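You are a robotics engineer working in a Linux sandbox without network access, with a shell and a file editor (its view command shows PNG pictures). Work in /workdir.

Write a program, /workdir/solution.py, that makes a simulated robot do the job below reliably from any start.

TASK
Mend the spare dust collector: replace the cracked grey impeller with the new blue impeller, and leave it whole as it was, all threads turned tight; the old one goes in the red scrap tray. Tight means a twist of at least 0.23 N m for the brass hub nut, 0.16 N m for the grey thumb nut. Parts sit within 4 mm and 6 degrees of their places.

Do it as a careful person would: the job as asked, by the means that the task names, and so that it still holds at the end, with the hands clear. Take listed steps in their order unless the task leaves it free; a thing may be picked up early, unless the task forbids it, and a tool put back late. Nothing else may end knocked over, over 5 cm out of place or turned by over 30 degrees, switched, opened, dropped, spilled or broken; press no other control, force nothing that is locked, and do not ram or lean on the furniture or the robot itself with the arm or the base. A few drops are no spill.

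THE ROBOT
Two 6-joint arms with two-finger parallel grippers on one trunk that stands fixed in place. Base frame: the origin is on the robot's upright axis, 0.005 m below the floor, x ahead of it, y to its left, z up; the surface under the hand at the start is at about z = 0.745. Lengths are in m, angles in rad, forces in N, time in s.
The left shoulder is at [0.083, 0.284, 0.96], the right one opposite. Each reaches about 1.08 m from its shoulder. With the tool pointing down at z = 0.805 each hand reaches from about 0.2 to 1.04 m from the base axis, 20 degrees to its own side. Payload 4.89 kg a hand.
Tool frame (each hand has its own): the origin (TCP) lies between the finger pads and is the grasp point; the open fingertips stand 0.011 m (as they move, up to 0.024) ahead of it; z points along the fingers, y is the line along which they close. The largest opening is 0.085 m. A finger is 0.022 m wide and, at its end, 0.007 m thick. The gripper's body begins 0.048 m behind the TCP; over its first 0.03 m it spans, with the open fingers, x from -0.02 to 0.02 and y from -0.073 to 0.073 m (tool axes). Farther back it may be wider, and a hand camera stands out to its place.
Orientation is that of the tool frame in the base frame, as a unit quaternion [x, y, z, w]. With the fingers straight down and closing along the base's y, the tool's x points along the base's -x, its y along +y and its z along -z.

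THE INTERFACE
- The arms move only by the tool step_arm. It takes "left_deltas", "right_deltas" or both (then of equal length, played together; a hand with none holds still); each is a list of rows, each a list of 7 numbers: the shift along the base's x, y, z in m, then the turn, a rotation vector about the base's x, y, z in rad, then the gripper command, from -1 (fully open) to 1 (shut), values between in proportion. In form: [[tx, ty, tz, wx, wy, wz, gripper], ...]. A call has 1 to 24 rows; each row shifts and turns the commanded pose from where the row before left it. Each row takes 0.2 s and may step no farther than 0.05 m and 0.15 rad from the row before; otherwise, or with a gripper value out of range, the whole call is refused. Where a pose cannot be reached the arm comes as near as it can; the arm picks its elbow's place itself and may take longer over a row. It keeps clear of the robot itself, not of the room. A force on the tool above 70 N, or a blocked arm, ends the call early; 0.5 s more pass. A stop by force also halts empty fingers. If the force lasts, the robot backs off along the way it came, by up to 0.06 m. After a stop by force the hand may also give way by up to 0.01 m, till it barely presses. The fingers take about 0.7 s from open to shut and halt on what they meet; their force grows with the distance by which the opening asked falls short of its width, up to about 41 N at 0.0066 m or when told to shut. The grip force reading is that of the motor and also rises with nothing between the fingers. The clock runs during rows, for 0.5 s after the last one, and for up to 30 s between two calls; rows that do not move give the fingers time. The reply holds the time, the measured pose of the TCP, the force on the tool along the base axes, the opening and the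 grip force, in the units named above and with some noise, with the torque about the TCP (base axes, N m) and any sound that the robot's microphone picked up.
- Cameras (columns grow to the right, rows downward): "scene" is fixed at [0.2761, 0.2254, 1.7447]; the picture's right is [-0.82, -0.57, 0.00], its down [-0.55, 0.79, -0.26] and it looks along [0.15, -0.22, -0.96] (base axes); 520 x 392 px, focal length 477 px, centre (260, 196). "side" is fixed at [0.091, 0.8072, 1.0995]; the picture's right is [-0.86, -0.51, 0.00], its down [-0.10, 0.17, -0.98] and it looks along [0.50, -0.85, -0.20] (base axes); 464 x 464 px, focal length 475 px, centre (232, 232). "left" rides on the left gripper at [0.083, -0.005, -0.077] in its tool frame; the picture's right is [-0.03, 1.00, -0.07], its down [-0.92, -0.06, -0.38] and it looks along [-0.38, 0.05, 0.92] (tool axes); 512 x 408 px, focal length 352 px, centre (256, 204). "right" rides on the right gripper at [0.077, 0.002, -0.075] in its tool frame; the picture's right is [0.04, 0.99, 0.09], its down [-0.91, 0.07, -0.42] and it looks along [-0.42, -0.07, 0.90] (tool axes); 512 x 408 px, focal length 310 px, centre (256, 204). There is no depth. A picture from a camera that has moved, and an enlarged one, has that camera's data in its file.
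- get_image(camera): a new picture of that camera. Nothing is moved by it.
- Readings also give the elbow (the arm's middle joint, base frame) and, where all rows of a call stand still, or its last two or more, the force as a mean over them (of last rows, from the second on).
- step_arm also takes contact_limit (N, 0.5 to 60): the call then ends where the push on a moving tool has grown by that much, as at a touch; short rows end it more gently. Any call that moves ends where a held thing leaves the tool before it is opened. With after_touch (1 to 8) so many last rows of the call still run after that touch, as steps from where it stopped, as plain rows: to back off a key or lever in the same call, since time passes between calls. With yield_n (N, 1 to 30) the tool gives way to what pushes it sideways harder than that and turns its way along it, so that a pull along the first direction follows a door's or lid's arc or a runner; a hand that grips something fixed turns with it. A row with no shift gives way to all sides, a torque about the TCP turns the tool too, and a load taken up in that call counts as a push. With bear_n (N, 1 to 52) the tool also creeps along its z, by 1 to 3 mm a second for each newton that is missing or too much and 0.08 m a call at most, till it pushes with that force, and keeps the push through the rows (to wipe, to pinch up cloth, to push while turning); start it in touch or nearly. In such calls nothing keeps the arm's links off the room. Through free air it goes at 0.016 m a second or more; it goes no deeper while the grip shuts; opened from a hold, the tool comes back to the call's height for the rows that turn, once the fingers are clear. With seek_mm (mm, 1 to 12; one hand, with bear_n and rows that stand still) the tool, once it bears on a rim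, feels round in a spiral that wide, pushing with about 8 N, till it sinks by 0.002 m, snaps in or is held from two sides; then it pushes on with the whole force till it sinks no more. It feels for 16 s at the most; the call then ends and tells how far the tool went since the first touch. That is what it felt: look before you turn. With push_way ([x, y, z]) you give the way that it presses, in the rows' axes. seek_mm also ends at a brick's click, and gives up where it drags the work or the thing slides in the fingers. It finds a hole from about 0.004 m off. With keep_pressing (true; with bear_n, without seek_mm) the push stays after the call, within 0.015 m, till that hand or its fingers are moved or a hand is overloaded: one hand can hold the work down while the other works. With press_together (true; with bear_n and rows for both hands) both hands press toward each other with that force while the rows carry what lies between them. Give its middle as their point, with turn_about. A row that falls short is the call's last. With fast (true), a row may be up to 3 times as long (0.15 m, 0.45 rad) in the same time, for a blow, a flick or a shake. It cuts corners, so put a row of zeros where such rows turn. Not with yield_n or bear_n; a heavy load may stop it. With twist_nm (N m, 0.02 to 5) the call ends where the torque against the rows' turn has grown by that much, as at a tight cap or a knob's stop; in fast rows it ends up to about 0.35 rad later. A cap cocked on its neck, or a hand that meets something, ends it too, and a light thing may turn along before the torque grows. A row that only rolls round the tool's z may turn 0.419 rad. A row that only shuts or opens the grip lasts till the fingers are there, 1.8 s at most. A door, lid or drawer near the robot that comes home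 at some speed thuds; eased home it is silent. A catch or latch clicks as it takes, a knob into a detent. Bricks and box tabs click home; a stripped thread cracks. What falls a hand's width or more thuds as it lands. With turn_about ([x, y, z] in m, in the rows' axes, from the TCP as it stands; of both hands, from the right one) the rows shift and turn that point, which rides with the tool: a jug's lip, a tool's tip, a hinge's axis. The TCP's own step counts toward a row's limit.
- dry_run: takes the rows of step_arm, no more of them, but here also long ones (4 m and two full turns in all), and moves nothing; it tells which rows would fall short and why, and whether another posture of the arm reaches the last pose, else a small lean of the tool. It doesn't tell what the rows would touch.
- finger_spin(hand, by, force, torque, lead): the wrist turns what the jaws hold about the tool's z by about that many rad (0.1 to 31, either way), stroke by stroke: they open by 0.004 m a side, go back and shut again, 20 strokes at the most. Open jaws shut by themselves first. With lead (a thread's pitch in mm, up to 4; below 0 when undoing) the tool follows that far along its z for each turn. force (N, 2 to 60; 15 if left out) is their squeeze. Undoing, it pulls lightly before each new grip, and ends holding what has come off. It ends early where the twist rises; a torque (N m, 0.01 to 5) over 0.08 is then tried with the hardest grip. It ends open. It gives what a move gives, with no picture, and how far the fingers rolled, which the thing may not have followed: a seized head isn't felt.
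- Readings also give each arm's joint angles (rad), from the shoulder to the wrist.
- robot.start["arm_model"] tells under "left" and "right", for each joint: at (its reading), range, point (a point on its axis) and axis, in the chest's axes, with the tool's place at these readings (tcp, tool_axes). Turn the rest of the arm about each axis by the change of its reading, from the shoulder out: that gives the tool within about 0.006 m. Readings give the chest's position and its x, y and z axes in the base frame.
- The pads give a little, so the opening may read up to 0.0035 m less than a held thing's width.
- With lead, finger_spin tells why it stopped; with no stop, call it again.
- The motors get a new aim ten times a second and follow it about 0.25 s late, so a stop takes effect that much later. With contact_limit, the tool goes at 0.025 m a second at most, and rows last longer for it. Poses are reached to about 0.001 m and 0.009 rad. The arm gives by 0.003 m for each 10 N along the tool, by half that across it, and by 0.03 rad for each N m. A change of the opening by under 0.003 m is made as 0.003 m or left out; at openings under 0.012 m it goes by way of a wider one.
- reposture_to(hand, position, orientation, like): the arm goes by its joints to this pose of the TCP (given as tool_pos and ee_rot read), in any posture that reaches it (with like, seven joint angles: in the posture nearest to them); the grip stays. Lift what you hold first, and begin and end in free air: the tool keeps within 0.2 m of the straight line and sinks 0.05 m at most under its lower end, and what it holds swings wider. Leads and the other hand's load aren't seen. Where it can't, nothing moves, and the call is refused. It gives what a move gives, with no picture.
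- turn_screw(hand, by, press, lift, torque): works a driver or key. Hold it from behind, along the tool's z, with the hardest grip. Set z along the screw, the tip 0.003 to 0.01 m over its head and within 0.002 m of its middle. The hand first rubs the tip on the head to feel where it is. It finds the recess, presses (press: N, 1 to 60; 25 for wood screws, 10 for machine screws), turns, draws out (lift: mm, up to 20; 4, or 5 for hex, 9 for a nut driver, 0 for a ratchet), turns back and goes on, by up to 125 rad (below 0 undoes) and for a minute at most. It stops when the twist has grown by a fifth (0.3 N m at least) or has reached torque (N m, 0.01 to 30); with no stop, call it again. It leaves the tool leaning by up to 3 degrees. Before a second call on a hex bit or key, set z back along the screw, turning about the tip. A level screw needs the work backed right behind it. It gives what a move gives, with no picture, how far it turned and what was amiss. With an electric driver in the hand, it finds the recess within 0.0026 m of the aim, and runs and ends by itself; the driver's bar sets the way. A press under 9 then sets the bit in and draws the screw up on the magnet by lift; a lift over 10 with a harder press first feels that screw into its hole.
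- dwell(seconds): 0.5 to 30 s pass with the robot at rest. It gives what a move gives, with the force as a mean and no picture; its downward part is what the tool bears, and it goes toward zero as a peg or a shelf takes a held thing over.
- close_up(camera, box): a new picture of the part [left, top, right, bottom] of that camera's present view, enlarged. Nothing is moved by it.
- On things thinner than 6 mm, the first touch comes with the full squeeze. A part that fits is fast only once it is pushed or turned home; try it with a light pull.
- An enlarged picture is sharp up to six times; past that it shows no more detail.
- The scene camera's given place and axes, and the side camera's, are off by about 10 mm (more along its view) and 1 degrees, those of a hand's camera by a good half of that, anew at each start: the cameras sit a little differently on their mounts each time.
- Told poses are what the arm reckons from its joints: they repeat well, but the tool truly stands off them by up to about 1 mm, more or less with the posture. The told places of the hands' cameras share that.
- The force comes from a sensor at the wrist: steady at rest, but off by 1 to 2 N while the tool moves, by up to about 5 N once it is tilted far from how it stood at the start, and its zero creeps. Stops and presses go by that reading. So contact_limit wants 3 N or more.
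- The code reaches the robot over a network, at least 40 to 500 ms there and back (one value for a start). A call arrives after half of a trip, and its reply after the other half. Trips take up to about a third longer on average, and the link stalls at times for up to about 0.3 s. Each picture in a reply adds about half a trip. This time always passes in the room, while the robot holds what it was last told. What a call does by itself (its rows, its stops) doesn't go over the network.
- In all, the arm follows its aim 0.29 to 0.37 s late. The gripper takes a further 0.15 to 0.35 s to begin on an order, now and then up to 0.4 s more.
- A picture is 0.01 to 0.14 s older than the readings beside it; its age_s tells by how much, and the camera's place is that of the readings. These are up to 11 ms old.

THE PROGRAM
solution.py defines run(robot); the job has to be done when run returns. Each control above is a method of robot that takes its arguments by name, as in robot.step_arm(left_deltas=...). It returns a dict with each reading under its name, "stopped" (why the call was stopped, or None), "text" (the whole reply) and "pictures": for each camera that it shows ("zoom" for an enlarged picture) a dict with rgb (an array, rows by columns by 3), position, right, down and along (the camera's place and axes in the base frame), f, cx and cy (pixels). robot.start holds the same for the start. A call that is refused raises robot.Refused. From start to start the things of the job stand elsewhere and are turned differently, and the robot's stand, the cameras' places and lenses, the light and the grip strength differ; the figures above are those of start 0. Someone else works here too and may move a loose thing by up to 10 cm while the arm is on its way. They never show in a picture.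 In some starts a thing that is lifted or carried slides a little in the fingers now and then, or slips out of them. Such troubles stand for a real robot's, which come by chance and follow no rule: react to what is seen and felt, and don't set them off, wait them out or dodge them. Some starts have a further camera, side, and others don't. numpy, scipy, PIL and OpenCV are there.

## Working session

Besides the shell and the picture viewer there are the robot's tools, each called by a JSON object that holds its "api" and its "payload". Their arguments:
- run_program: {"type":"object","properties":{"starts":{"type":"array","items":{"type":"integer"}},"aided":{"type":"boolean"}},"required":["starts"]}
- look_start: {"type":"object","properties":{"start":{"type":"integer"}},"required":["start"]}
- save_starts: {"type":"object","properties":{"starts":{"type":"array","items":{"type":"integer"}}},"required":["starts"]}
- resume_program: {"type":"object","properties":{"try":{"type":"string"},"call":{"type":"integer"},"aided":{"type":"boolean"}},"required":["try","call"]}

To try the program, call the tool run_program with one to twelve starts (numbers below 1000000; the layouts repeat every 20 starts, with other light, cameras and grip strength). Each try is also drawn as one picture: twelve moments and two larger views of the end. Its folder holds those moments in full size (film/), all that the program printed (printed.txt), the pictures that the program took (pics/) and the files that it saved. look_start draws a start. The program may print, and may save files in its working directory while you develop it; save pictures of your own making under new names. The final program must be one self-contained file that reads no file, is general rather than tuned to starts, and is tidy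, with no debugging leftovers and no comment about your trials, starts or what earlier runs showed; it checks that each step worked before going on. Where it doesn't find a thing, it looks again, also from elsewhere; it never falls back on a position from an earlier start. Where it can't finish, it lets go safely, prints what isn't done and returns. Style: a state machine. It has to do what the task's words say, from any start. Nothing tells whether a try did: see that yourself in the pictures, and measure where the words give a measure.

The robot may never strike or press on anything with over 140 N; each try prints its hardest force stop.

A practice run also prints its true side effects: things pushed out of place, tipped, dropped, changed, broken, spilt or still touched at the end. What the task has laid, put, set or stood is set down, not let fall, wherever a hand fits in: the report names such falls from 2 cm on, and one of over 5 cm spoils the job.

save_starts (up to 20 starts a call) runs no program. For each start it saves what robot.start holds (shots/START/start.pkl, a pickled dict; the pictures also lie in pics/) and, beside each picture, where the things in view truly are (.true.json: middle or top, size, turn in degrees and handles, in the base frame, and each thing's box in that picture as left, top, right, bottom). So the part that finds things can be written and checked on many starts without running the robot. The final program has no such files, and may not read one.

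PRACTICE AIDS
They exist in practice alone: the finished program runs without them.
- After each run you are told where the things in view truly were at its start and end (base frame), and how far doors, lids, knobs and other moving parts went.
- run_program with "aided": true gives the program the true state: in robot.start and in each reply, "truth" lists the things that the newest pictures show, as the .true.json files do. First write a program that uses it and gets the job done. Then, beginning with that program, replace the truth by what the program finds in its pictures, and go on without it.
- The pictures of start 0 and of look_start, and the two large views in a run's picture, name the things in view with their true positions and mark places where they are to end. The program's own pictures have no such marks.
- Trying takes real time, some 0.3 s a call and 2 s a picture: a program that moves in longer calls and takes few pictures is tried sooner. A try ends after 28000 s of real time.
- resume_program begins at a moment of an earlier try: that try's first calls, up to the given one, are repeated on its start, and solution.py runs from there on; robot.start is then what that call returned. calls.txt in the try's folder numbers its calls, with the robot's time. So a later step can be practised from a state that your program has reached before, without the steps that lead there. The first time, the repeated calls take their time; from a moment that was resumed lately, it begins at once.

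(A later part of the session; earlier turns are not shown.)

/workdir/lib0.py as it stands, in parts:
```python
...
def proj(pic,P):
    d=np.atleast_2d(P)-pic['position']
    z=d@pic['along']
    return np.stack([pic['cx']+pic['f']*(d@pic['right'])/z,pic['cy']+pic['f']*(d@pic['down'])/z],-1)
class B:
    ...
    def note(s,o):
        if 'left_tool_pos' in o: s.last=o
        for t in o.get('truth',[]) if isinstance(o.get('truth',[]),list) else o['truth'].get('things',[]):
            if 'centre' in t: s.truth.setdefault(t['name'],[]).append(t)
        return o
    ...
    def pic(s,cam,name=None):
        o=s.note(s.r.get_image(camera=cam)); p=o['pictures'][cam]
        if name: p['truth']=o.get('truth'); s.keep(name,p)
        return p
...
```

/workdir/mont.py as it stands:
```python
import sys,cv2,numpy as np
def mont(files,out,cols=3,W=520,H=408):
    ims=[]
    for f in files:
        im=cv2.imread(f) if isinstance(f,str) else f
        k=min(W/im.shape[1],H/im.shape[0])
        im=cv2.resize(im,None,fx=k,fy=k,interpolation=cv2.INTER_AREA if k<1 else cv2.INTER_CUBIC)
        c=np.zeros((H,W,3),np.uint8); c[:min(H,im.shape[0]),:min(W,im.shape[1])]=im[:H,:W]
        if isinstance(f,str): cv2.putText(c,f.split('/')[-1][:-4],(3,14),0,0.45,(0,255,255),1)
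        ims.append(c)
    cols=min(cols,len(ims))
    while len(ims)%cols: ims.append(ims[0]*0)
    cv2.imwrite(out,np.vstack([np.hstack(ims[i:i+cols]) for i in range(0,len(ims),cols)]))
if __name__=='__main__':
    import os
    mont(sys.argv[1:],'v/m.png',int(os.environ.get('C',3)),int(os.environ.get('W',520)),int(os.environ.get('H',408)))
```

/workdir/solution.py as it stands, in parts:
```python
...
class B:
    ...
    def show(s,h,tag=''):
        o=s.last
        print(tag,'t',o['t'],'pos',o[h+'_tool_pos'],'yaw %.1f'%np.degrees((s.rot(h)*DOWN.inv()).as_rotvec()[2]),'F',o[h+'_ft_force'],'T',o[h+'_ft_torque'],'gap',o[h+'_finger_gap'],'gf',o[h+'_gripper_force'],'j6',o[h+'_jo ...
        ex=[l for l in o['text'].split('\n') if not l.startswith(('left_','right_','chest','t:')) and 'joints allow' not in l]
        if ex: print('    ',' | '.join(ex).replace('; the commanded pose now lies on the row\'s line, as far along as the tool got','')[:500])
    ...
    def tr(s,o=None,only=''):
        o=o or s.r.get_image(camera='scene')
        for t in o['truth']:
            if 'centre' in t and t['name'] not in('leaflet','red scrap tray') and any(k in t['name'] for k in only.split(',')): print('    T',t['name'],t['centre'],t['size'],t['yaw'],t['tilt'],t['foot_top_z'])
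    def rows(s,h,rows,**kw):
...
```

```bash
cd /workdir; cat > tr.py <<'EOF'
import json,glob,pickle
def truth(s):
    seen={}
    for f in sorted(glob.glob(f'/workdir/shots/{s}/pics/*.true.json')):
        for t in json.load(open(f))['things']:
            if 'centre' in t: seen[(t['name'],tuple(t['centre']))]=t
    return list(seen.values())
def start(s): return pickle.load(open(f'/workdir/shots/{s}/start.pkl','rb'))
def one(s,name):
    return next((t for t in truth(s) if name in t['name']),None)
EOF
python3 - <<'EOF'
from tr import *
for s in [0,20,1,21,5,25,13,33,15,35,18,38]:
    d=start(s)
    print(s,d['left_tool_pos'],d['pictures']['scene']['position'],list(d['pictures'])[3:],[(t['name'].split()[-1],t['centre'][:2],t['yaw'],t['size'][0]) for t in truth(s) if not any(k in t['name'] for k in('nut','guard','filter','case'))])
import numpy as np,cv2
from lib0 import proj
ims=[]
for s in range(20,40):
    d=start(s);p=d['pictures']['scene']
    xs=np.arange(1.25,0.1,-0.004);ys=np.arange(0.85,-0.65,-0.004)
    X,Y=np.meshgrid(xs,ys,indexing='ij')
    u=proj(p,np.stack([X.ravel(),Y.ravel(),X.ravel()*0+0.74],1)).reshape(*X.shape,2).astype('f4')
    im=cv2.remap(p['rgb'][...,::-1].copy(),u[...,0],u[...,1],1)
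    for x in (0.25,0.5,0.75,1): im[int((1.25-x)/0.004),::4]=(255,255,0)
    for y in (-.5,-.25,0,0.25,0.5,.75): im[::4,int((0.85-y)/0.004)]=(255,255,0)
    cv2.putText(im,str(s),(3,20),0,0.7,(0,255,255),2); ims.append(im)
import mont; mont.mont(ims,'v/m.png',5,375,288)
EOF
```

```text
0 [0.6362, 0.3809, 1.0588] [0.2761 0.2254 1.7447] ['side'] [('impeller', [0.35, -0.072], 127.0, 0.103), ('grille', [0.53, 0.168], -41.0, 0.169), ('leaflet', [0.79, -0.033], -92.0, 0.444), ('tray', [0.491, -0.174], -119.0, 0.149)]
20 [0.4827, 0.3722, 1.0244] [0.2659 0.1514 1.7437] ['side'] [('impeller', [0.35, -0.072], 127.0, 0.103), ('grille', [0.53, 0.168], -41.0, 0.169), ('leaflet', [0.79, -0.033], -92.0, 0.444), ('tray', [0.491, -0.174], -119.0, 0.149)]
1 [0.5658, 0.2883, 1.0798] [ 0.2817 -0.0423  1.7845] ['side'] [('impeller', [0.46, -0.198], -105.0, 0.106), ('grille', [0.436, 0.116], -94.0, 0.174), ('leaflet', [0.752, 0.139], -74.0, 0.435), ('tray', [0.62, -0.216], -90.0, 0.155), ('bottle', [0.855, -0.193], 66.0, 0.048)]
21 [0.6323, 0.4165, 1.0893] [0.1425 0.0813 1.789 ] ['side'] [('impeller', [0.46, -0.198], -105.0, 0.106), ('grille', [0.436, 0.116], -94.0, 0.174), ('tray', [0.62, -0.216], -90.0, 0.155), ('leaflet', [0.752, 0.139], -74.0, 0.435), ('pads', [0.922, 0.463], -98.0, 0.12), ('bottle', [0.855, -0.193], 66.0, 0.048)]
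5 [0.5585, 0.3112, 1.0756] [0.269  0.0449 1.7606] ['side'] [('impeller', [0.347, -0.1], 5.0, 0.108), ('grille', [0.437, 0.123], -66.0, 0.178), ('bottle', [0.472, 0.473], -1.0, 0.074), ('tray', [0.497, -0.24], -89.0, 0.149), ('leaflet', [0.699, 0.132], -88.0, 0.454), ('brush', [0.744, -0.308], -13.0, 0.03)]
25 [0.5909, 0.4102, 1.0419] [ 0.1674 -0.01    1.7783] ['side'] [('impeller', [0.347, -0.1], 5.0, 0.108), ('grille', [0.437, 0.123], -66.0, 0.178), ('bottle', [0.472, 0.473], -1.0, 0.074), ('leaflet', [0.699, 0.132], -88.0, 0.454), ('tray', [0.497, -0.24], -89.0, 0.149), ('brush', [0.744, -0.308], -13.0, 0.03)]
13 [0.5572, 0.2679, 1.1173] [0.3127 0.044  1.7196] ['side'] [('impeller', [0.366, 0.079], -170.0, 0.108), ('grille', [0.546, 0.069], -70.0, 0.178), ('bottle', [0.581, 0.276], -72.0, 0.048), ('tray', [0.493, -0.142], -81.0, 0.151), ('leaflet', [0.795, 0.136], -83.0, 0.421)]
33 [0.5078, 0.2374, 1.0936] [ 0.3235 -0.0681  1.7199] ['side'] [('impeller', [0.366, 0.079], -170.0, 0.108), ('grille', [0.546, 0.069], -70.0, 0.178), ('bottle', [0.581, 0.276], -72.0, 0.048), ('tray', [0.493, -0.142], -80.0, 0.151), ('leaflet', [0.795, 0.136], -83.0, 0.421)]
15 [0.5813, 0.4279, 1.0786] [0.6708 0.1831 1.7877] ['side'] [('impeller', [0.745, -0.153], 53.0, 0.107), ('grille', [0.833, 0.167], -158.0, 0.177)]
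35 [0.5161, 0.3326, 1.022] [0.6301 0.2452 1.7424] ['side'] [('impeller', [0.745, -0.154], 53.0, 0.107), ('grille', [0.833, 0.166], -158.0, 0.177)]
18 [0.6616, 0.4382, 1.0284] [-0.0173  0.1143  2.0656] ['side'] [('impeller', [0.382, -0.114], 84.0, 0.108), ('grille', [0.423, 0.149], -59.0, 0.177), ('tray', [0.57, -0.147], -73.0, 0.169), ('brush', [0.565, 0.3], 57.0, 0.03), ('leaflet', [0.81, 0.162], -82.0, 0.447)]
38 [0.4771, 0.3906, 1.125] [0.2947 0.1728 1.7728] ['side'] [('impeller', [0.382, -0.114], 84.0, 0.108), ('grille', [0.423, 0.149], -59.0, 0.177), ('tray', [0.57, -0.147], -73.0, 0.169), ('brush', [0.565, 0.3], 57.0, 0.03), ('leaflet', [0.81, 0.162], -82.0, 0.447)]
```

View /workdir/v/m.png

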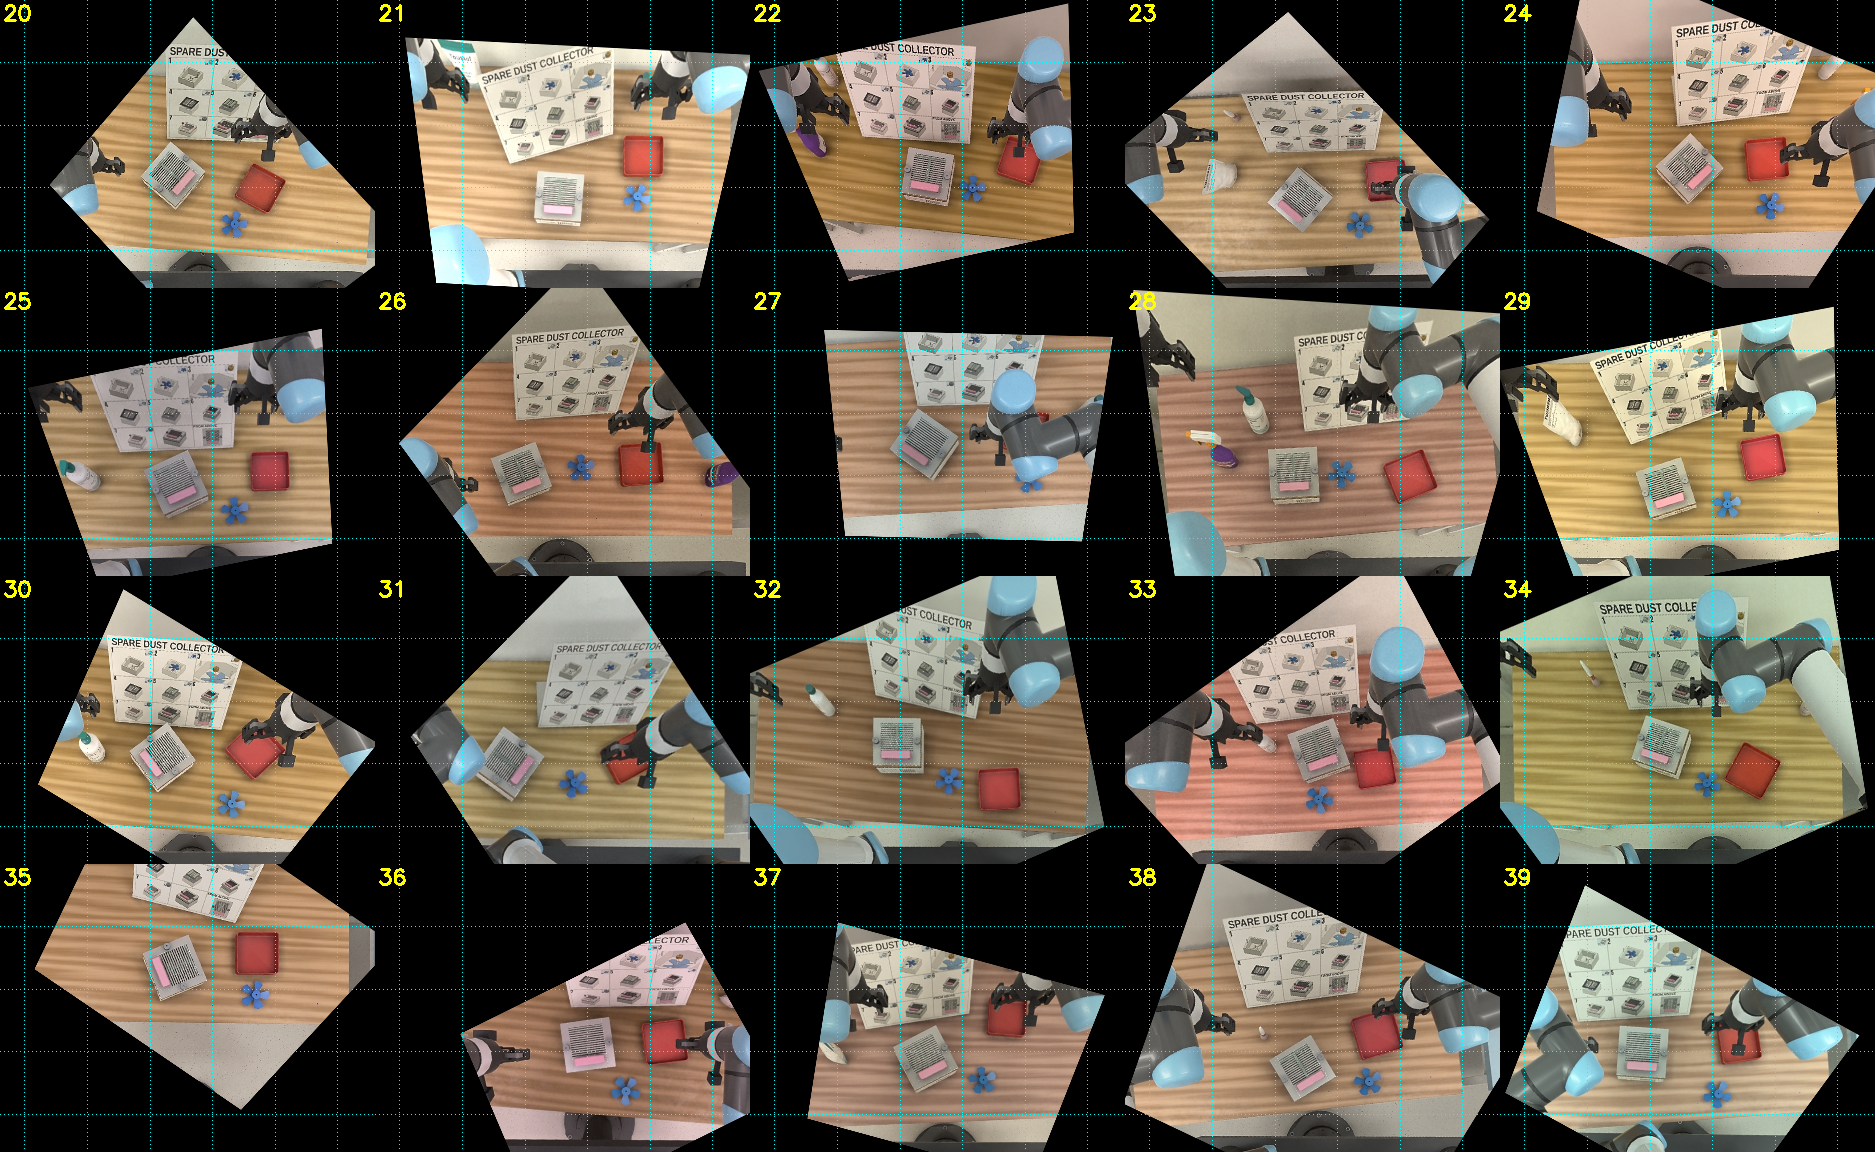

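```bash
cd /workdir
cat > lib1.py <<'EOF'
import numpy as np, cv2, pickle
from scipy.spatial.transform import Rotation as Rot
DOWN = Rot.from_quat([0,1,0,0])
def down(yaw): return Rot.from_euler('z',yaw)*DOWN
def proj(pic,P):
    d=np.atleast_2d(P)-pic['position']
    z=d@pic['along']
    return np.stack([pic['cx']+pic['f']*(d@pic['right'])/z,pic['cy']+pic['f']*(d@pic['down'])/z],-1)
class A:
    def __init__(s,robot,h,g=-1):
        s.r=robot; s.h=h; s.o=robot.start; s.g=g
        s.p=s.pos().copy(); j=s.o[h+'_joint angles']
        y=(s.rot()*DOWN.inv()).as_rotvec()[2]; y0=(j[6]-j[0])*(1 if h=='left' else -1)
        s.yaw=y+2*np.pi*np.round((y0-y)/2/np.pi)
    def pos(s): return np.array(s.o[s.h+'_tool_pos'])
    def rot(s): return Rot.from_quat(s.o[s.h+'_ee_rot'])
    def j6(s): return s.o[s.h+'_joint angles'][-1]
    def gap(s): return s.o[s.h+'_finger_gap']
    def rows(s,rows,**kw):
        s.o=s.r.step_arm(**{s.h+'_deltas':[[float(x) for x in r] for r in rows]},**kw); return s.o
    def move(s,x=None,y=None,z=None,yaw=None,step=0.045,still=0,wstep=0.14,**kw):
        p=np.array([a if a is not None else b for a,b in zip((x,y,z),s.p)],float); yaw=s.yaw if yaw is None else yaw
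        d=p-s.p; w=yaw-s.yaw
        n=int(max(1,np.ceil(np.linalg.norm(d)/step),np.ceil(abs(w)/wstep)))
        rows=[[*(d/n),0,0,w/n,s.g]]*n+[[0,0,0,0,0,0,s.g]]*still
        for i in range(0,len(rows),24):
            if s.rows(rows[i:i+24],**kw)['stopped']:
                if abs(w)>0.2:
                    j=s.o[s.h+'_joint angles'];y=(s.rot()*DOWN.inv()).as_rotvec()[2]; y0=(j[6]-j[0])*(1 if s.h=='left' else -1)
                    t=(y+2*np.pi*np.round((y0-y)/2/np.pi)-s.yaw)/w
                else: t=(s.pos()-s.p)@d/max(d@d,1e-12)
                s.p=s.p+t*d; s.yaw+=t*w; return True
        s.p=p; s.yaw=yaw; return False
    def roll(s,a,dz=0,**kw): return s.move(z=s.p[2]+dz,yaw=s.yaw+a,**{'wstep':0.41,**kw})
    def grip(s,w):
        s.g=float(np.clip(1-2*w/0.085,-1,1)); s.rows([[0,0,0,0,0,0,s.g]])
    def show(s,tag=''):
        o=s.o;h=s.h
        print(tag,'t',o['t'],o[h+'_tool_pos'],'err',np.round((s.pos()-s.p)*1e3,1),'rot',np.round(np.degrees((s.rot()*down(s.yaw).inv()).as_rotvec()),1),'F',o[h+'_ft_force'],'T',o[h+'_ft_torque'],'gap',o[h+'_finger_gap'],'gf',o[h+'_gripper_force'],'j6',o[h+'_joint angles'][-1])
        ex=[l for l in o['text'].split('\n') if not l.startswith(('left_','right_','chest','t:')) and 'joints allow' not in l]
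        if ex: print('    ',' | '.join(ex).replace("; the commanded pose now lies on the row's line, as far along as the tool got",'')[:500])
    def keep(s,name,o,cam):
        pic=o['pictures'][cam]; pic['truth']=o.get('truth'); pic['read']={k:v for k,v in o.items() if k not in('pictures','truth')}
        if name: pickle.dump(pic,open(name+'.pkl','wb')); cv2.imwrite(name+'.png',pic['rgb'][...,::-1])
        return pic
    def pic(s,name=None,cam=None):
        cam=cam or s.h; return s.keep(name,s.r.get_image(camera=cam),cam)
    def zoom_at(s,pic,P,r,name,cam=None):
        u=proj(pic,P)[0]; k=r*pic['f']/((np.array(P)-pic['position'])@pic['along']); H,W=pic['rgb'].shape[:2]
        try: return s.keep(name,s.r.close_up(camera=cam or s.h,box=[int(x) for x in[max(0,u[0]-k),max(0,u[1]-k),min(W,u[0]+k),min(H,u[1]+k)]]),'zoom')
        except s.r.Refused as e: print(e)
    def side(s,P,r,name):
        if 'side' in s.r.start['pictures']: return s.zoom_at(s.r.start['pictures']['side'],P,r,name,'side')
def T(pic,only):
    out=[]
    for t in pic['truth']:
        if 'centre' in t and any(k in t['name'] for k in only.split(',')):
            print('    T',t['name'],t['centre'],t['size'],t['yaw'],t['tilt'],t['foot_top_z']); out.append(t)
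    return out
EOF
cat lib1.py > solution.py; cat >> solution.py <<'EOF'
def unscrew(a,w):
    a.roll(-2.9-a.j6())
    for i in range(12):
        a.grip(0)
        if i==0: a.show('grip')
        if i>=5:
            if not a.move(z=a.p[2]+0.006,step=0.002,contact_limit=3): break
        a.roll(5.8,0.00092)
        if i<2: a.show('turn'); T(a.pic(),'nut,imp,case')
        a.grip(w); a.roll(-5.8)
    a.show('off after %d'%i)
def put(a,xy,z,w,yaw=None):
    a.move(*xy[:2],yaw=yaw,step=0.03); a.move(z=z+0.01); a.move(z=z-0.01,step=0.002,contact_limit=3); a.show('put'); a.grip(w)
def run(robot):
    a=A(robot,'left'); r=A(robot,'right')
    c=T(robot.start,'case')[0]; C=np.array(c['centre']); yaw=np.radians(c['yaw']); z0=c['foot_top_z'][0]; s=c['size'][0]/0.169; C[2]=z0
    ex=np.array([np.cos(yaw),np.sin(yaw),0]); ey=np.array([-np.sin(yaw),np.cos(yaw),0]); ez=np.array([0,0,1.])
    r.move(0.35,-0.55,1.1)
    Y=yaw+np.pi/2; hi=z0+0.19
    print(robot.dry_run(left_deltas=[[0,0,0.01,0,0,0,-1]]))
    a.pic('scene0','scene')
    a.move(*C[:2],yaw=Y)
    def views(tag,zs,extra=True):
        for k,(dy,z) in enumerate(zs):
            a.move(*C[:2],z0+z); a.roll(Y+dy-a.yaw); a.move(still=1); p=a.pic('%s%d'%(tag,k))
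        return p
    views('closed',[(0,0.27),(-1.57,0.21),(0,0.21),(1.57,0.21)])
    pn=[C+[-0.17,0.03,0],C+[-0.17,0.1,0]] if C[0]>0.5 else [C+[0,-0.17,0],C+[0.06,-0.17,0]]
    pg=C+[0.0,0.25,0]; pf=C+[-0.05,0.46,0]; pq=C+[0.16,0.46,0]
    for k,sg in enumerate((-1,1)):
        N=C+sg*0.073*s*ex
        a.grip(0.036); a.move(*N[:2],hi); a.move(z=z0+0.094*s+0.0255,still=1); a.show('at nut')
        unscrew(a,0.032)
        a.move(z=hi); a.roll(-a.yaw); put(a,pn[k],z0+0.026,0.036); a.move(z=z0+0.07,still=1); a.pic('nutpark%d'%k); a.move(z=hi)
    views('nonuts',[(0,0.21)])
    P=C-0.048*s*ey; YG=Y-np.pi/2 if Y>-0.3 else Y+np.pi/2
    a.grip(0.05); a.roll(YG-a.yaw); a.move(*P[:2]); a.move(z=z0+0.094*s+0.0255,still=1); a.pic('pad0'); a.grip(0); a.move(still=2); a.show('pad'); a.side(a.pos(),0.07,'pad1')
    a.move(z=a.p[2]+0.04,step=0.003,contact_limit=8); a.move(still=2); a.show('lift'); T(a.pic('pad2'),'grille,case,filter,guard'); a.side(C+0.12*ez,0.13,'pad3')
    a.move(z=hi); put(a,P-C+pg,z0+0.02*s+0.0255,0.05); a.move(z=hi); T(a.pic('grillepark'),'grille')
    p=views('filter',[(1.57,0.21),(-1.57,0.21),(0,0.21),(0,0.16)]); a.zoom_at(p,C+0.09*ez,0.035,'filterz'); a.side(C+0.08*ez,0.12,'filters')
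    a.grip(0.018); a.move(z=z0+0.091*s+0.03); a.move(z=z0+0.078*s+0.024,step=0.002,contact_limit=3); a.show('in filter'); a.pic('filterg0'); a.grip(0); a.show('grip')
    a.move(z=a.p[2]+0.04,step=0.004,contact_limit=8); a.move(still=2); a.show('lift'); T(a.pic('filterg1'),'case,filter,guard'); a.side(C+0.12*ez,0.13,'filterg2')
    a.move(z=hi); put(a,pf,z0+0.03,0.018); a.move(z=z0+0.13,still=1); T(a.pic('filterpark'),'filter'); a.move(z=hi)
    p=views('guard',[(1.57,0.21),(-1.57,0.21),(0,0.2),(0,0.15)]); a.zoom_at(p,C+0.074*ez,0.035,'guardz'); a.side(C+0.08*ez,0.12,'guards')
    a.grip(0.018); a.move(z=z0+0.078*s+0.03); a.move(z=z0+0.065*s+0.024,step=0.002,contact_limit=3); a.show('in guard'); a.pic('guardg0'); a.grip(0); a.show('grip')
    a.move(z=a.p[2]+0.05,step=0.004,contact_limit=8); a.move(still=2); a.show('lift'); T(a.pic('guardg1'),'case,guard,imp,hub'); a.side(C+0.12*ez,0.13,'guardg2')
    a.move(z=hi); put(a,pq,z0+0.026,0.018); a.move(z=z0+0.13,still=1); T(a.pic('guardpark'),'guard'); a.move(z=hi)
    a.grip(0.036)
    p=views('open',[(1.57,0.21),(-1.57,0.21),(0,0.2),(0,0.13)]); a.zoom_at(p,C+0.05*ez,0.035,'openz'); a.side(C+0.08*ez,0.12,'opens')
    T(p,'imp,case'); n=T(p,'hub')[0]; zn=n['foot_top_z'][0]
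    a.move(*n['centre'][:2]); a.move(z=zn+0.0255,step=0.004,contact_limit=4); a.show('at hub')
    unscrew(a,0.034); T(a.pic('hubheld'),'imp,case,hub')
    a.move(z=hi); a.roll(-a.yaw); put(a,2*pn[1]-pn[0],z0+0.026,0.036); a.move(z=z0+0.07,still=1); a.pic('hubpark'); a.move(z=hi)
    a.grip(0.042); p=views('nohub',[(0,0.19),(0,0.12)]); a.zoom_at(p,C+0.05*ez,0.035,'nohubz')
    a.move(z=zn+0.03); a.move(z=zn+0.024-0.012,step=0.002,contact_limit=3); a.show('at imp'); a.move(z=a.p[2]+0.002); a.grip(0); a.show('grip')
    a.move(z=a.p[2]+0.05,step=0.004,contact_limit=8); a.move(still=2); a.show('lift'); T(a.pic('impheld'),'case,imp'); a.side(C+0.09*ez,0.1,'imphelds')
    a.move(z=hi); tr=T(robot.start,'tray')[0]; put(a,tr['centre'],z0+0.042,0.042); a.move(z=z0+0.13,still=1); T(a.pic('intray'),'imp'); a.move(z=hi)
    p=views('empty',[(1.57,0.19),(0,0.19),(0,0.12)]); a.zoom_at(p,C+0.04*ez,0.035,'emptyz')
    a.pic('scene1','scene')
EOF
```

```text
(no output)
```

{"api": "run_program", "payload": {"starts": [0,1,4,7], "aided": true}}

```text
start 0: the program ran to its end; ended at 525 s after 313 calls; force stops 0; side effects: none; picture: runs/008_start0/film.png
truly, at the start (base frame, m): spare dust collector case middle [0.53, 0.168, 0.797], turned -41.0 degrees; blue impeller middle [0.35, -0.072, 0.755], turned 127.0 degrees; fan guard middle [0.53, 0.168, 0.817], turned -41.0 degrees; pleated filter cassette middle [0.53, 0.168, 0.828], turned -41.0 degrees; padded grille middle [0.53, 0.168, 0.839], turned -41.0 degrees; grey thumb nut middle [0.475, 0.216, 0.845], turned -41.0 degrees; grey thumb nut middle [0.585, 0.12, 0.845], turned -41.0 degrees; red scrap tray top [0.491, -0.174, 0.749], turned 61.0 degrees; leaflet middle [0.79, -0.033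, 0.885], turned -92.0 degrees; red scrap tray middle [0.491, -0.174, 0.761], turned -119.0 degrees
truly, at the end (base frame, m): spare dust collector case middle [0.531, 0.169, 0.797], turned -41.0 degrees; blue impeller middle [0.35, -0.072, 0.755], turned 127.0 degrees; fan guard middle [0.691, 0.629, 0.751], turned -41.0 degrees; pleated filter cassette middle [0.478, 0.638, 0.754], turned -41.0 degrees; padded grille middle [0.532, 0.421, 0.765], turned -41.0 degrees; brass hub nut middle [0.361, 0.338, 0.751], turned -58.0 degrees; grey thumb nut middle [0.36, 0.198, 0.751], turned -59.0 degrees; grey thumb nut middle [0.36, 0.268, 0.751], turned -53.0 degrees; cracked grey impeller middle [0.493, -0.175, 0.76], turned -41.0 degrees; red scrap tray top [0.491, -0.174, 0.749], turned 61.0 degrees; leaflet middle [0.79, -0.033, 0.885], turned -92.0 degrees; red scrap tray middle [0.491, -0.174, 0.761], turned -119.0 degrees
ase [0.531, 0.169, 0.797] [0.169, 0.169, 0.104] -41.0 0 [0.745, 0.849]
    T blue impeller [0.35, -0.072, 0.755] [0.103, 0.104, 0.021] 127.0 0 [0.745, 0.766]
    T brass hub nut [0.531, 0.169, 0.796] [0.022, 0.022, 0.011] -97.0 0 [0.79, 0.801]
    T grey thumb nut [0.36, 0.198, 0.751] [0.022, 0.022, 0.012] -59.0 0 [0.745, 0.757]
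    T grey thumb nut [0.36, 0.268, 0.751] [0.022, 0.022, 0.012] -53.0 0 [0.745, 0.757]
    T cracked grey impeller [0.533, 0.167, 0.778] [0.103, 0.104, 0.021] -41.0 0 [0.768, 0.788]
off after 7 t 461.8 [0.5312, 0.1694, 0.8308] err [0.2 0.4 0.5] rot [ 0.1 -0.1 -0.5] F [0.3, -0.1, -1.3] T [-0.01, 0.06, -0.02] gap 0.0218 gf 41.3 j6 -2.901
    T spare dust collector case [0.531, 0.169, 0.797] [0.169, 0.169, 0.104] -41.0 0 [0.745, 0.849]
    T blue impeller [0.35, -0.072, 0.755] [0.103, 0.104, 0.021] 127.0 0 [0.745, 0.766]
    T brass hub nut [0.531, 0.169, 0.805] [0.022, 0.022, 0.011] 123.0 0 [0.8, 0.811]
    T cracked grey impeller [0.533, 0.167, 0.778] [0.103, 0.104, 0.021] -41.0 0 [0.768, 0.788]
put t 471.9 [0.36, 0.3385, 0.7767] err [0.  0.5 0. ] rot [ 0.   0.1 -0.7] F [-0.7, 0.0, 0.6] T [-0.01, -0.09, 0.02] gap 0.0218 gf 40.7 j6 -0.19
     stopped in row 5 (left hand): the force on the tool changed by as much as was asked
at imp t 490.3 [0.5302, 0.1689, 0.8] err [0.2 0.9 0. ] rot [-0.   0.1 -0.3] F [0.3, 0.4, 0.8] T [-0.07, 0.06, 0.02] gap 0.0421 gf 0.0 j6 1.086
grip t 492.9 [0.5301, 0.1688, 0.8012] err [ 0.1  0.8 -0.8] rot [-0.   0.1 -0.3] F [0.2, 0.0, 1.2] T [-0.01, 0.05, 0.0] gap 0.0316 gf 40.3 j6 1.086
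lift t 497.7 [0.5301, 0.1688, 0.8509] err [ 0.1  0.8 -1.1] rot [-0.   0.1 -0.3] F [-0.2, 0.5, -0.4] T [-0.08, -0.03, 0.0] gap 0.0316 gf 40.7 j6 1.086
    T spare dust collector case [0.531, 0.169, 0.797] [0.169, 0.169, 0.104] -41.0 0 [0.745, 0.849]
    T blue impeller [0.35, -0.072, 0.755] [0.103, 0.104, 0.021] 127.0 0 [0.745, 0.766]
    T cracked grey impeller [0.533, 0.167, 0.828] [0.103, 0.104, 0.021] -41.0 0 [0.817, 0.838]
    T red scrap tray [0.491, -0.174, 0.761] [0.149, 0.149, 0.031] -119.0 0 [0.745, 0.777]
put t 506.9 [0.4906, -0.1731, 0.7827] err [-0.4  0.9  0. ] rot [-0.   0.1 -0.3] F [-0.5, 0.6, 1.1] T [-0.09, -0.06, 0.02] gap 0.0316 gf 40.8 j6 1.609
     stopped in row 10 (left hand): the force on the tool changed by as much as was asked
    T blue impeller [0.35, -0.072, 0.755] [0.103, 0.104, 0.021] 127.0 0 [0.745, 0.766]
    T cracked grey impeller [0.493, -0.175, 0.76] [0.103, 0.104, 0.021] -41.0 0 [0.749, 0.77]

start 1: the program ran to its end; ended at 440 s after 303 calls; force stops 3, the hardest at 111 N; side effects: dc filter was dropped, not set down; picture: runs/008_start1/film.png
truly, at the start (base frame, m): spare dust collector case middle [0.436, 0.116, 0.799], turned -94.0 degrees; blue impeller middle [0.46, -0.198, 0.757], turned -105.0 degrees; fan guard middle [0.436, 0.116, 0.82], turned -94.0 degrees; pleated filter cassette middle [0.436, 0.116, 0.831], turned -94.0 degrees; padded grille middle [0.436, 0.116, 0.842], turned -94.0 degrees; grey thumb nut middle [0.442, 0.191, 0.849], turned -94.0 degrees; grey thumb nut middle [0.431, 0.04, 0.849], turned -94.0 degrees; red scrap tray top [0.62, -0.216, 0.75], turned 90.0 degrees; leaflet middle [0.752, 0.139, 0.883], turned -74.0 degrees; red scrap tray middle [0.62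, -0.216, 0.762], turned -90.0 degrees; polish remover bottle middle [0.855, -0.193, 0.814], turned 66.0 degrees
truly, at the end (base frame, m): spare dust collector case middle [0.437, 0.109, 0.799], turned -96.0 degrees; blue impeller middle [0.46, -0.198, 0.757], turned -105.0 degrees; fan guard middle [0.437, 0.108, 0.82], turned -97.0 degrees; pleated filter cassette middle [0.595, 0.578, 0.755], turned -94.0 degrees; padded grille middle [0.44, 0.366, 0.766], turned -94.0 degrees; brass hub nut middle [0.437, 0.109, 0.796], turned -96.0 degrees; grey thumb nut middle [0.436, -0.054, 0.752], turned -106.0 degrees; grey thumb nut middle [0.496, -0.054, 0.752], turned -91.0 degrees; cracked grey impeller middle [0.437, 0.106, 0.78], turned -96.0 degrees; red scrap tray top [0.62, -0.216, 0.75], turned 90.0 degrees
12] -93.0 0 [0.79, 0.802]
    T grey thumb nut [0.436, -0.054, 0.752] [0.023, 0.023, 0.013] -106.0 0 [0.746, 0.758]
    T grey thumb nut [0.496, -0.054, 0.752] [0.023, 0.023, 0.013] -91.0 0 [0.746, 0.758]
    T cracked grey impeller [0.437, 0.113, 0.78] [0.106, 0.107, 0.021] -93.0 0 [0.769, 0.79]
off after 5 t 387.5 [0.4372, 0.1162, 0.8575] err [-0.8  0.2  3. ] rot [  0.4   0.3 -82.5] F [0.1, -1.0, 0.1] T [0.15, 0.01, 0.01] gap 0.0 gf 62.8 j6 -3.06
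    T spare dust collector case [0.438, 0.116, 0.799] [0.174, 0.174, 0.107] -93.0 0 [0.746, 0.853]
    T blue impeller [0.46, -0.198, 0.757] [0.106, 0.107, 0.021] -105.0 0 [0.746, 0.767]
    T brass hub nut [0.438, 0.116, 0.796] [0.023, 0.023, 0.012] -93.0 0 [0.79, 0.802]
    T cracked grey impeller [0.437, 0.113, 0.78] [0.106, 0.107, 0.021] -93.0 0 [0.769, 0.79]
put t 395.4 [0.4507, 0.1032, 0.8459] err [-105.3  157.2    0. ] rot [  0.3  -0.  152.1] F [0.5, -0.7, 0.9] T [0.08, 0.01, 0.01] gap 0.0 gf 0.0 j6 3.065
     stops so far: 1, the hardest at 92 N | stopped in row 1 (left hand): the force on the tool changed by as much as was asked
-289 is not a number from 0 to 408
at imp t 411.1 [0.3324, 0.2724, 0.801] err [-103.6  156.4   -1. ] rot [ -0.6   0.3 152.1] F [0.0, -0.5, 0.6] T [0.09, -0.02, 0.01] gap 0.042 gf 0.1 j6 2.628
     stops so far: 2, the hardest at 92 N
grip t 413.8 [0.3327, 0.2725, 0.8031] err [-103.3  156.5   -0.9] rot [ -0.8   0.2 152.1] F [-0.1, -0.5, 0.1] T [0.09, -0.03, 0.02] gap 0.0 gf 62.3 j6 2.628
     stops so far: 2, the hardest at 92 N
lift t 418.3 [0.3325, 0.2726, 0.8522] err [-103.5  156.6   -1.8] rot [ -0.8   0.2 152.1] F [-0.2, -0.5, 0.0] T [0.1, -0.04, 0.01] gap 0.0 gf 63.2 j6 2.628
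     stops so far: 2, the hardest at 92 N
    T spare dust collector case [0.438, 0.116, 0.799] [0.174, 0.174, 0.107] -93.0 0 [0.746, 0.853]
    T blue impeller [0.46, -0.198, 0.757] [0.106, 0.107, 0.021] -105.0 0 [0.746, 0.767]
    T red scrap tray [0.62, -0.216, 0.762] [0.155, 0.155, 0.032] -90.0 0 [0.746, 0.778]
put t 424.3 [0.453, 0.0611, 0.846] err [-167.   277.1    0. ] rot [ -0.3   0.2 151.6] F [0.2, -0.4, 0.7] T [0.02, 0.02, 0.02] gap 0.0 gf 47.2 j6 3.061
     stops so far: 3, the hardest at 111 N | stopped in row 1 (left hand): the force on the tool changed by as much as was asked
    T blue impeller [0.46, -0.198, 0.757] [0.106, 0.107, 0.021] -105.0 0 [0.746, 0.767]
    T cracked grey impeller [0.437, 0.106, 0.78] [0.106, 0.107, 0.021] -96.0 0 [0.769, 0.79]
-5417 is not a number from 0 to 408

start 4: the program ran to its end; ended at 630 s after 328 calls; force stops 0; side effects: none; picture: runs/008_start4/film.png
truly, at the start (base frame, m): spare dust collector case middle [0.561, 0.111, 0.784], turned -45.0 degrees; blue impeller middle [0.438, -0.217, 0.741], turned -104.0 degrees; fan guard middle [0.561, 0.111, 0.804], turned -45.0 degrees; pleated filter cassette middle [0.561, 0.111, 0.816], turned -45.0 degrees; padded grille middle [0.561, 0.111, 0.827], turned -45.0 degrees; grey thumb nut middle [0.508, 0.165, 0.834], turned -45.0 degrees; grey thumb nut middle [0.614, 0.057, 0.834], turned -45.0 degrees; red scrap tray top [0.618, -0.194, 0.735], turned 96.0 degrees; small spray bottle middle [0.728, -0.425, 0.843], turned 178.0 degrees; red scrap tray middle [0.618, -0.194, 0.746], turned -84.0 degrees; leaflet middle [0.88, -0.05, 0.871], turned -82.0 degrees
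truly, at the end (base frame, m): spare dust collector case middle [0.564, 0.115, 0.784], turned -44.0 degrees; blue impeller middle [0.438, -0.217, 0.741], turned -104.0 degrees; fan guard middle [0.722, 0.575, 0.746], turned -45.0 degrees; pleated filter cassette middle [0.513, 0.574, 0.739], turned -45.0 degrees; padded grille middle [0.564, 0.364, 0.751], turned -45.0 degrees; brass hub nut middle [0.393, 0.283, 0.736], turned -84.0 degrees; grey thumb nut middle [0.392, 0.141, 0.737], turned -88.0 degrees; grey thumb nut middle [0.392, 0.211, 0.737], turned -81.0 degrees; cracked grey impeller middle [0.622, -0.192, 0.745], turned -44.0 degrees; red scrap tray top [0.618, -0.194, 0.735], turned 96.0 degrees; red scrap tray middle [0.618, -0.194, 0.746], turned -84.0 degrees; leaflet middle [0.88, -0.05, 0.871], turned -82.0 degrees
collector case [0.564, 0.115, 0.784] [0.174, 0.174, 0.107] -44.0 0 [0.731, 0.838]
    T blue impeller [0.438, -0.217, 0.741] [0.106, 0.107, 0.021] -104.0 0 [0.731, 0.752]
    T brass hub nut [0.564, 0.115, 0.783] [0.023, 0.023, 0.012] -100.0 0 [0.777, 0.788]
    T grey thumb nut [0.392, 0.141, 0.737] [0.023, 0.023, 0.013] -88.0 0 [0.731, 0.743]
    T grey thumb nut [0.392, 0.211, 0.737] [0.023, 0.023, 0.013] -81.0 0 [0.731, 0.743]
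    T cracked grey impeller [0.566, 0.113, 0.764] [0.106, 0.107, 0.021] -44.0 0 [0.754, 0.775]
off after 8 t 555.0 [0.5635, 0.1148, 0.8188] err [0.5 1.8 0.8] rot [0.  0.  0.1] F [0.4, 0.0, -1.3] T [0.05, 0.08, 0.02] gap 0.0227 gf 54.3 j6 -2.899
    T spare dust collector case [0.564, 0.115, 0.784] [0.174, 0.174, 0.107] -44.0 0 [0.731, 0.838]
    T blue impeller [0.438, -0.217, 0.741] [0.106, 0.107, 0.021] -104.0 0 [0.731, 0.752]
    T brass hub nut [0.564, 0.115, 0.793] [0.023, 0.023, 0.012] 92.0 0 [0.787, 0.799]
    T cracked grey impeller [0.566, 0.113, 0.764] [0.106, 0.107, 0.021] -44.0 0 [0.754, 0.775]
put t 566.8 [0.3918, 0.2832, 0.7618] err [0.8 2.2 0. ] rot [-0.1  0.1  0. ] F [-0.2, -0.3, -0.1] T [0.09, -0.04, 0.03] gap 0.0227 gf 54.8 j6 0.007
     stopped in row 6 (left hand): the force on the tool changed by as much as was asked
at imp t 589.2 [0.5612, 0.1132, 0.7873] err [0.2 2.2 0.3] rot [0. 0. 0.] F [0.4, -0.7, -0.2] T [0.13, 0.09, 0.01] gap 0.0416 gf 0.0 j6 1.105
grip t 592.1 [0.5615, 0.113, 0.7893] err [0.5 2.  0.3] rot [-0.1 -0.   0. ] F [-0.1, 0.0, -0.5] T [0.05, -0.01, 0.02] gap 0.0329 gf 55.0 j6 1.105
lift t 597.4 [0.5615, 0.1128, 0.8384] err [ 0.5  1.8 -0.6] rot [0. 0. 0.] F [-0.2, 0.4, -1.4] T [-0.01, -0.01, 0.01] gap 0.0329 gf 54.8 j6 1.105
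    T spare dust collector case [0.564, 0.115, 0.784] [0.174, 0.174, 0.107] -44.0 0 [0.731, 0.838]
    T blue impeller [0.438, -0.217, 0.741] [0.106, 0.107, 0.021] -104.0 0 [0.731, 0.752]
    T cracked grey impeller [0.566, 0.113, 0.814] [0.106, 0.107, 0.021] -44.0 0 [0.803, 0.824]
    T red scrap tray [0.618, -0.194, 0.746] [0.158, 0.158, 0.03] -84.0 0 [0.731, 0.761]
put t 607.7 [0.6182, -0.1913, 0.77] err [0.2 2.7 0. ] rot [0. 0. 0.] F [0.1, -0.6, 0.6] T [0.11, 0.04, 0.02] gap 0.0329 gf 55.0 j6 1.454
     stopped in row 10 (left hand): the force on the tool changed by as much as was asked
    T blue impeller [0.438, -0.217, 0.741] [0.106, 0.107, 0.021] -104.0 0 [0.731, 0.752]
    T cracked grey impeller [0.622, -0.192, 0.745] [0.106, 0.107, 0.021] -44.0 0 [0.735, 0.756]

start 7: the program ran to its end; ended at 563 s after 313 calls; force stops 1, the hardest at 111 N; side effects: dc filter was dropped, not set down; picture: runs/008_start7/film.png
truly, at the start (base frame, m): spare dust collector case middle [0.603, 0.147, 0.799], turned -125.0 degrees; blue impeller middle [0.486, -0.26, 0.754], turned 10.0 degrees; fan guard middle [0.603, 0.147, 0.82], turned -125.0 degrees; pleated filter cassette middle [0.603, 0.147, 0.831], turned -125.0 degrees; padded grille middle [0.603, 0.147, 0.843], turned -125.0 degrees; grey thumb nut middle [0.648, 0.21, 0.85], turned -125.0 degrees; grey thumb nut middle [0.559, 0.083, 0.85], turned -125.0 degrees; red scrap tray top [0.669, -0.241, 0.748], turned 80.0 degrees; red scrap tray middle [0.669, -0.241, 0.759], turned -100.0 degrees; leaflet middle [0.883, -0.035, 0.884], turned -89.0 degrees
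truly, at the end (base frame, m): spare dust collector case middle [0.602, 0.147, 0.799], turned 60.0 degrees; blue impeller middle [0.486, -0.26, 0.754], turned 10.0 degrees; fan guard middle [0.603, 0.147, 0.82], turned 61.0 degrees; pleated filter cassette middle [0.766, 0.612, 0.752], turned -125.0 degrees; padded grille middle [0.601, 0.403, 0.764], turned -127.0 degrees; brass hub nut middle [0.602, 0.147, 0.795], turned 61.0 degrees; grey thumb nut middle [0.433, 0.178, 0.75], turned -173.0 degrees; grey thumb nut middle [0.432, 0.247, 0.75], turned -157.0 degrees; cracked grey impeller middle [0.604, 0.15, 0.778], turned 60.0 degrees; red scrap tray top [0.669, -0.241, 0.748], turned 80.0 degrees; leaflet middle [0.883, -0.035, 0.884], turned -89.0 degrees; red scrap tray middle [0.669, -0.241, 0.759], turned -100.0 degrees
54]
    T blue impeller [0.486, -0.26, 0.754] [0.109, 0.11, 0.022] 10.0 0 [0.743, 0.765]
    T brass hub nut [0.602, 0.148, 0.795] [0.024, 0.024, 0.012] 60.0 0 [0.789, 0.801]
    T grey thumb nut [0.433, 0.178, 0.75] [0.024, 0.024, 0.013] -173.0 0 [0.743, 0.756]
    T grey thumb nut [0.432, 0.247, 0.75] [0.024, 0.024, 0.013] -157.0 0 [0.743, 0.756]
    T cracked grey impeller [0.603, 0.15, 0.778] [0.109, 0.11, 0.022] 60.0 0 [0.767, 0.789]
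off after 5 t 488.3 [0.6023, 0.1466, 0.8535] err [-1.7 -0.4  4.4] rot [  -0.3    0.4 -165.9] F [0.4, -0.2, -0.6] T [0.06, 0.08, 0.01] gap 0.0 gf 68.8 j6 -3.061
    T spare dust collector case [0.602, 0.147, 0.799] [0.179, 0.179, 0.11] 60.0 0 [0.743, 0.854]
    T blue impeller [0.486, -0.26, 0.754] [0.109, 0.11, 0.022] 10.0 0 [0.743, 0.765]
    T brass hub nut [0.602, 0.147, 0.795] [0.024, 0.024, 0.012] 61.0 0 [0.789, 0.801]
    T cracked grey impeller [0.604, 0.15, 0.778] [0.109, 0.11, 0.022] 60.0 0 [0.767, 0.789]
put t 501.6 [0.4318, 0.3176, 0.7674] err [-1.2  0.6  0. ] rot [ -0.   -0.2 161.4] F [0.6, -0.3, 0.2] T [0.04, 0.07, 0.02] gap 0.0 gf 68.4 j6 2.73
     stopped in row 11 (left hand): the force on the tool changed by as much as was asked
at imp t 520.9 [0.6024, 0.147, 0.8442] err [-0.6  0.   0. ] rot [ -0.   -0.2 161.4] F [1.0, 0.0, 0.8] T [-0.02, 0.11, 0.04] gap 0.042 gf 0.4 j6 2.449
     stops so far: 1, the hardest at 111 N | stopped in row 3 (left hand): the force on the tool changed by as much as was asked
grip t 523.7 [0.6024, 0.147, 0.8462] err [-0.6  0.   0. ] rot [ -0.3  -0.3 161.4] F [0.5, 0.5, -0.5] T [-0.03, 0.1, 0.03] gap 0.0 gf 64.2 j6 2.449
     stops so far: 1, the hardest at 111 N
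lift t 528.8 [0.6018, 0.1472, 0.8958] err [-1.2  0.2 -0.4] rot [ -0.   -0.2 161.4] F [0.3, 0.2, -0.9] T [0.01, 0.07, 0.01] gap 0.0 gf 63.8 j6 2.449
     stops so far: 1, the hardest at 111 N
    T spare dust collector case [0.602, 0.147, 0.799] [0.179, 0.179, 0.11] 60.0 0 [0.743, 0.854]
    T blue impeller [0.486, -0.26, 0.754] [0.109, 0.11, 0.022] 10.0 0 [0.743, 0.765]
    T cracked grey impeller [0.604, 0.15, 0.778] [0.109, 0.11, 0.022] 60.0 0 [0.767, 0.789]
    T red scrap tray [0.669, -0.241, 0.759] [0.161, 0.161, 0.031] -100.0 0 [0.743, 0.775]
put t 539.9 [0.6679, -0.2406, 0.7743] err [-1.1  0.4 -0.7] rot [ -0.   -0.2 161.4] F [0.7, -0.4, -0.1] T [0.08, 0.12, 0.03] gap 0.0 gf 64.2 j6 2.882
     stops so far: 1, the hardest at 111 N
    T blue impeller [0.486, -0.26, 0.754] [0.109, 0.11, 0.022] 10.0 0 [0.743, 0.765]
```

```bash
cd /workdir; ls runs
```

```text
002_start0
003_start0
004_start0
005_start0
006_start0
008_start0
008_start1
008_start4
008_start7
```

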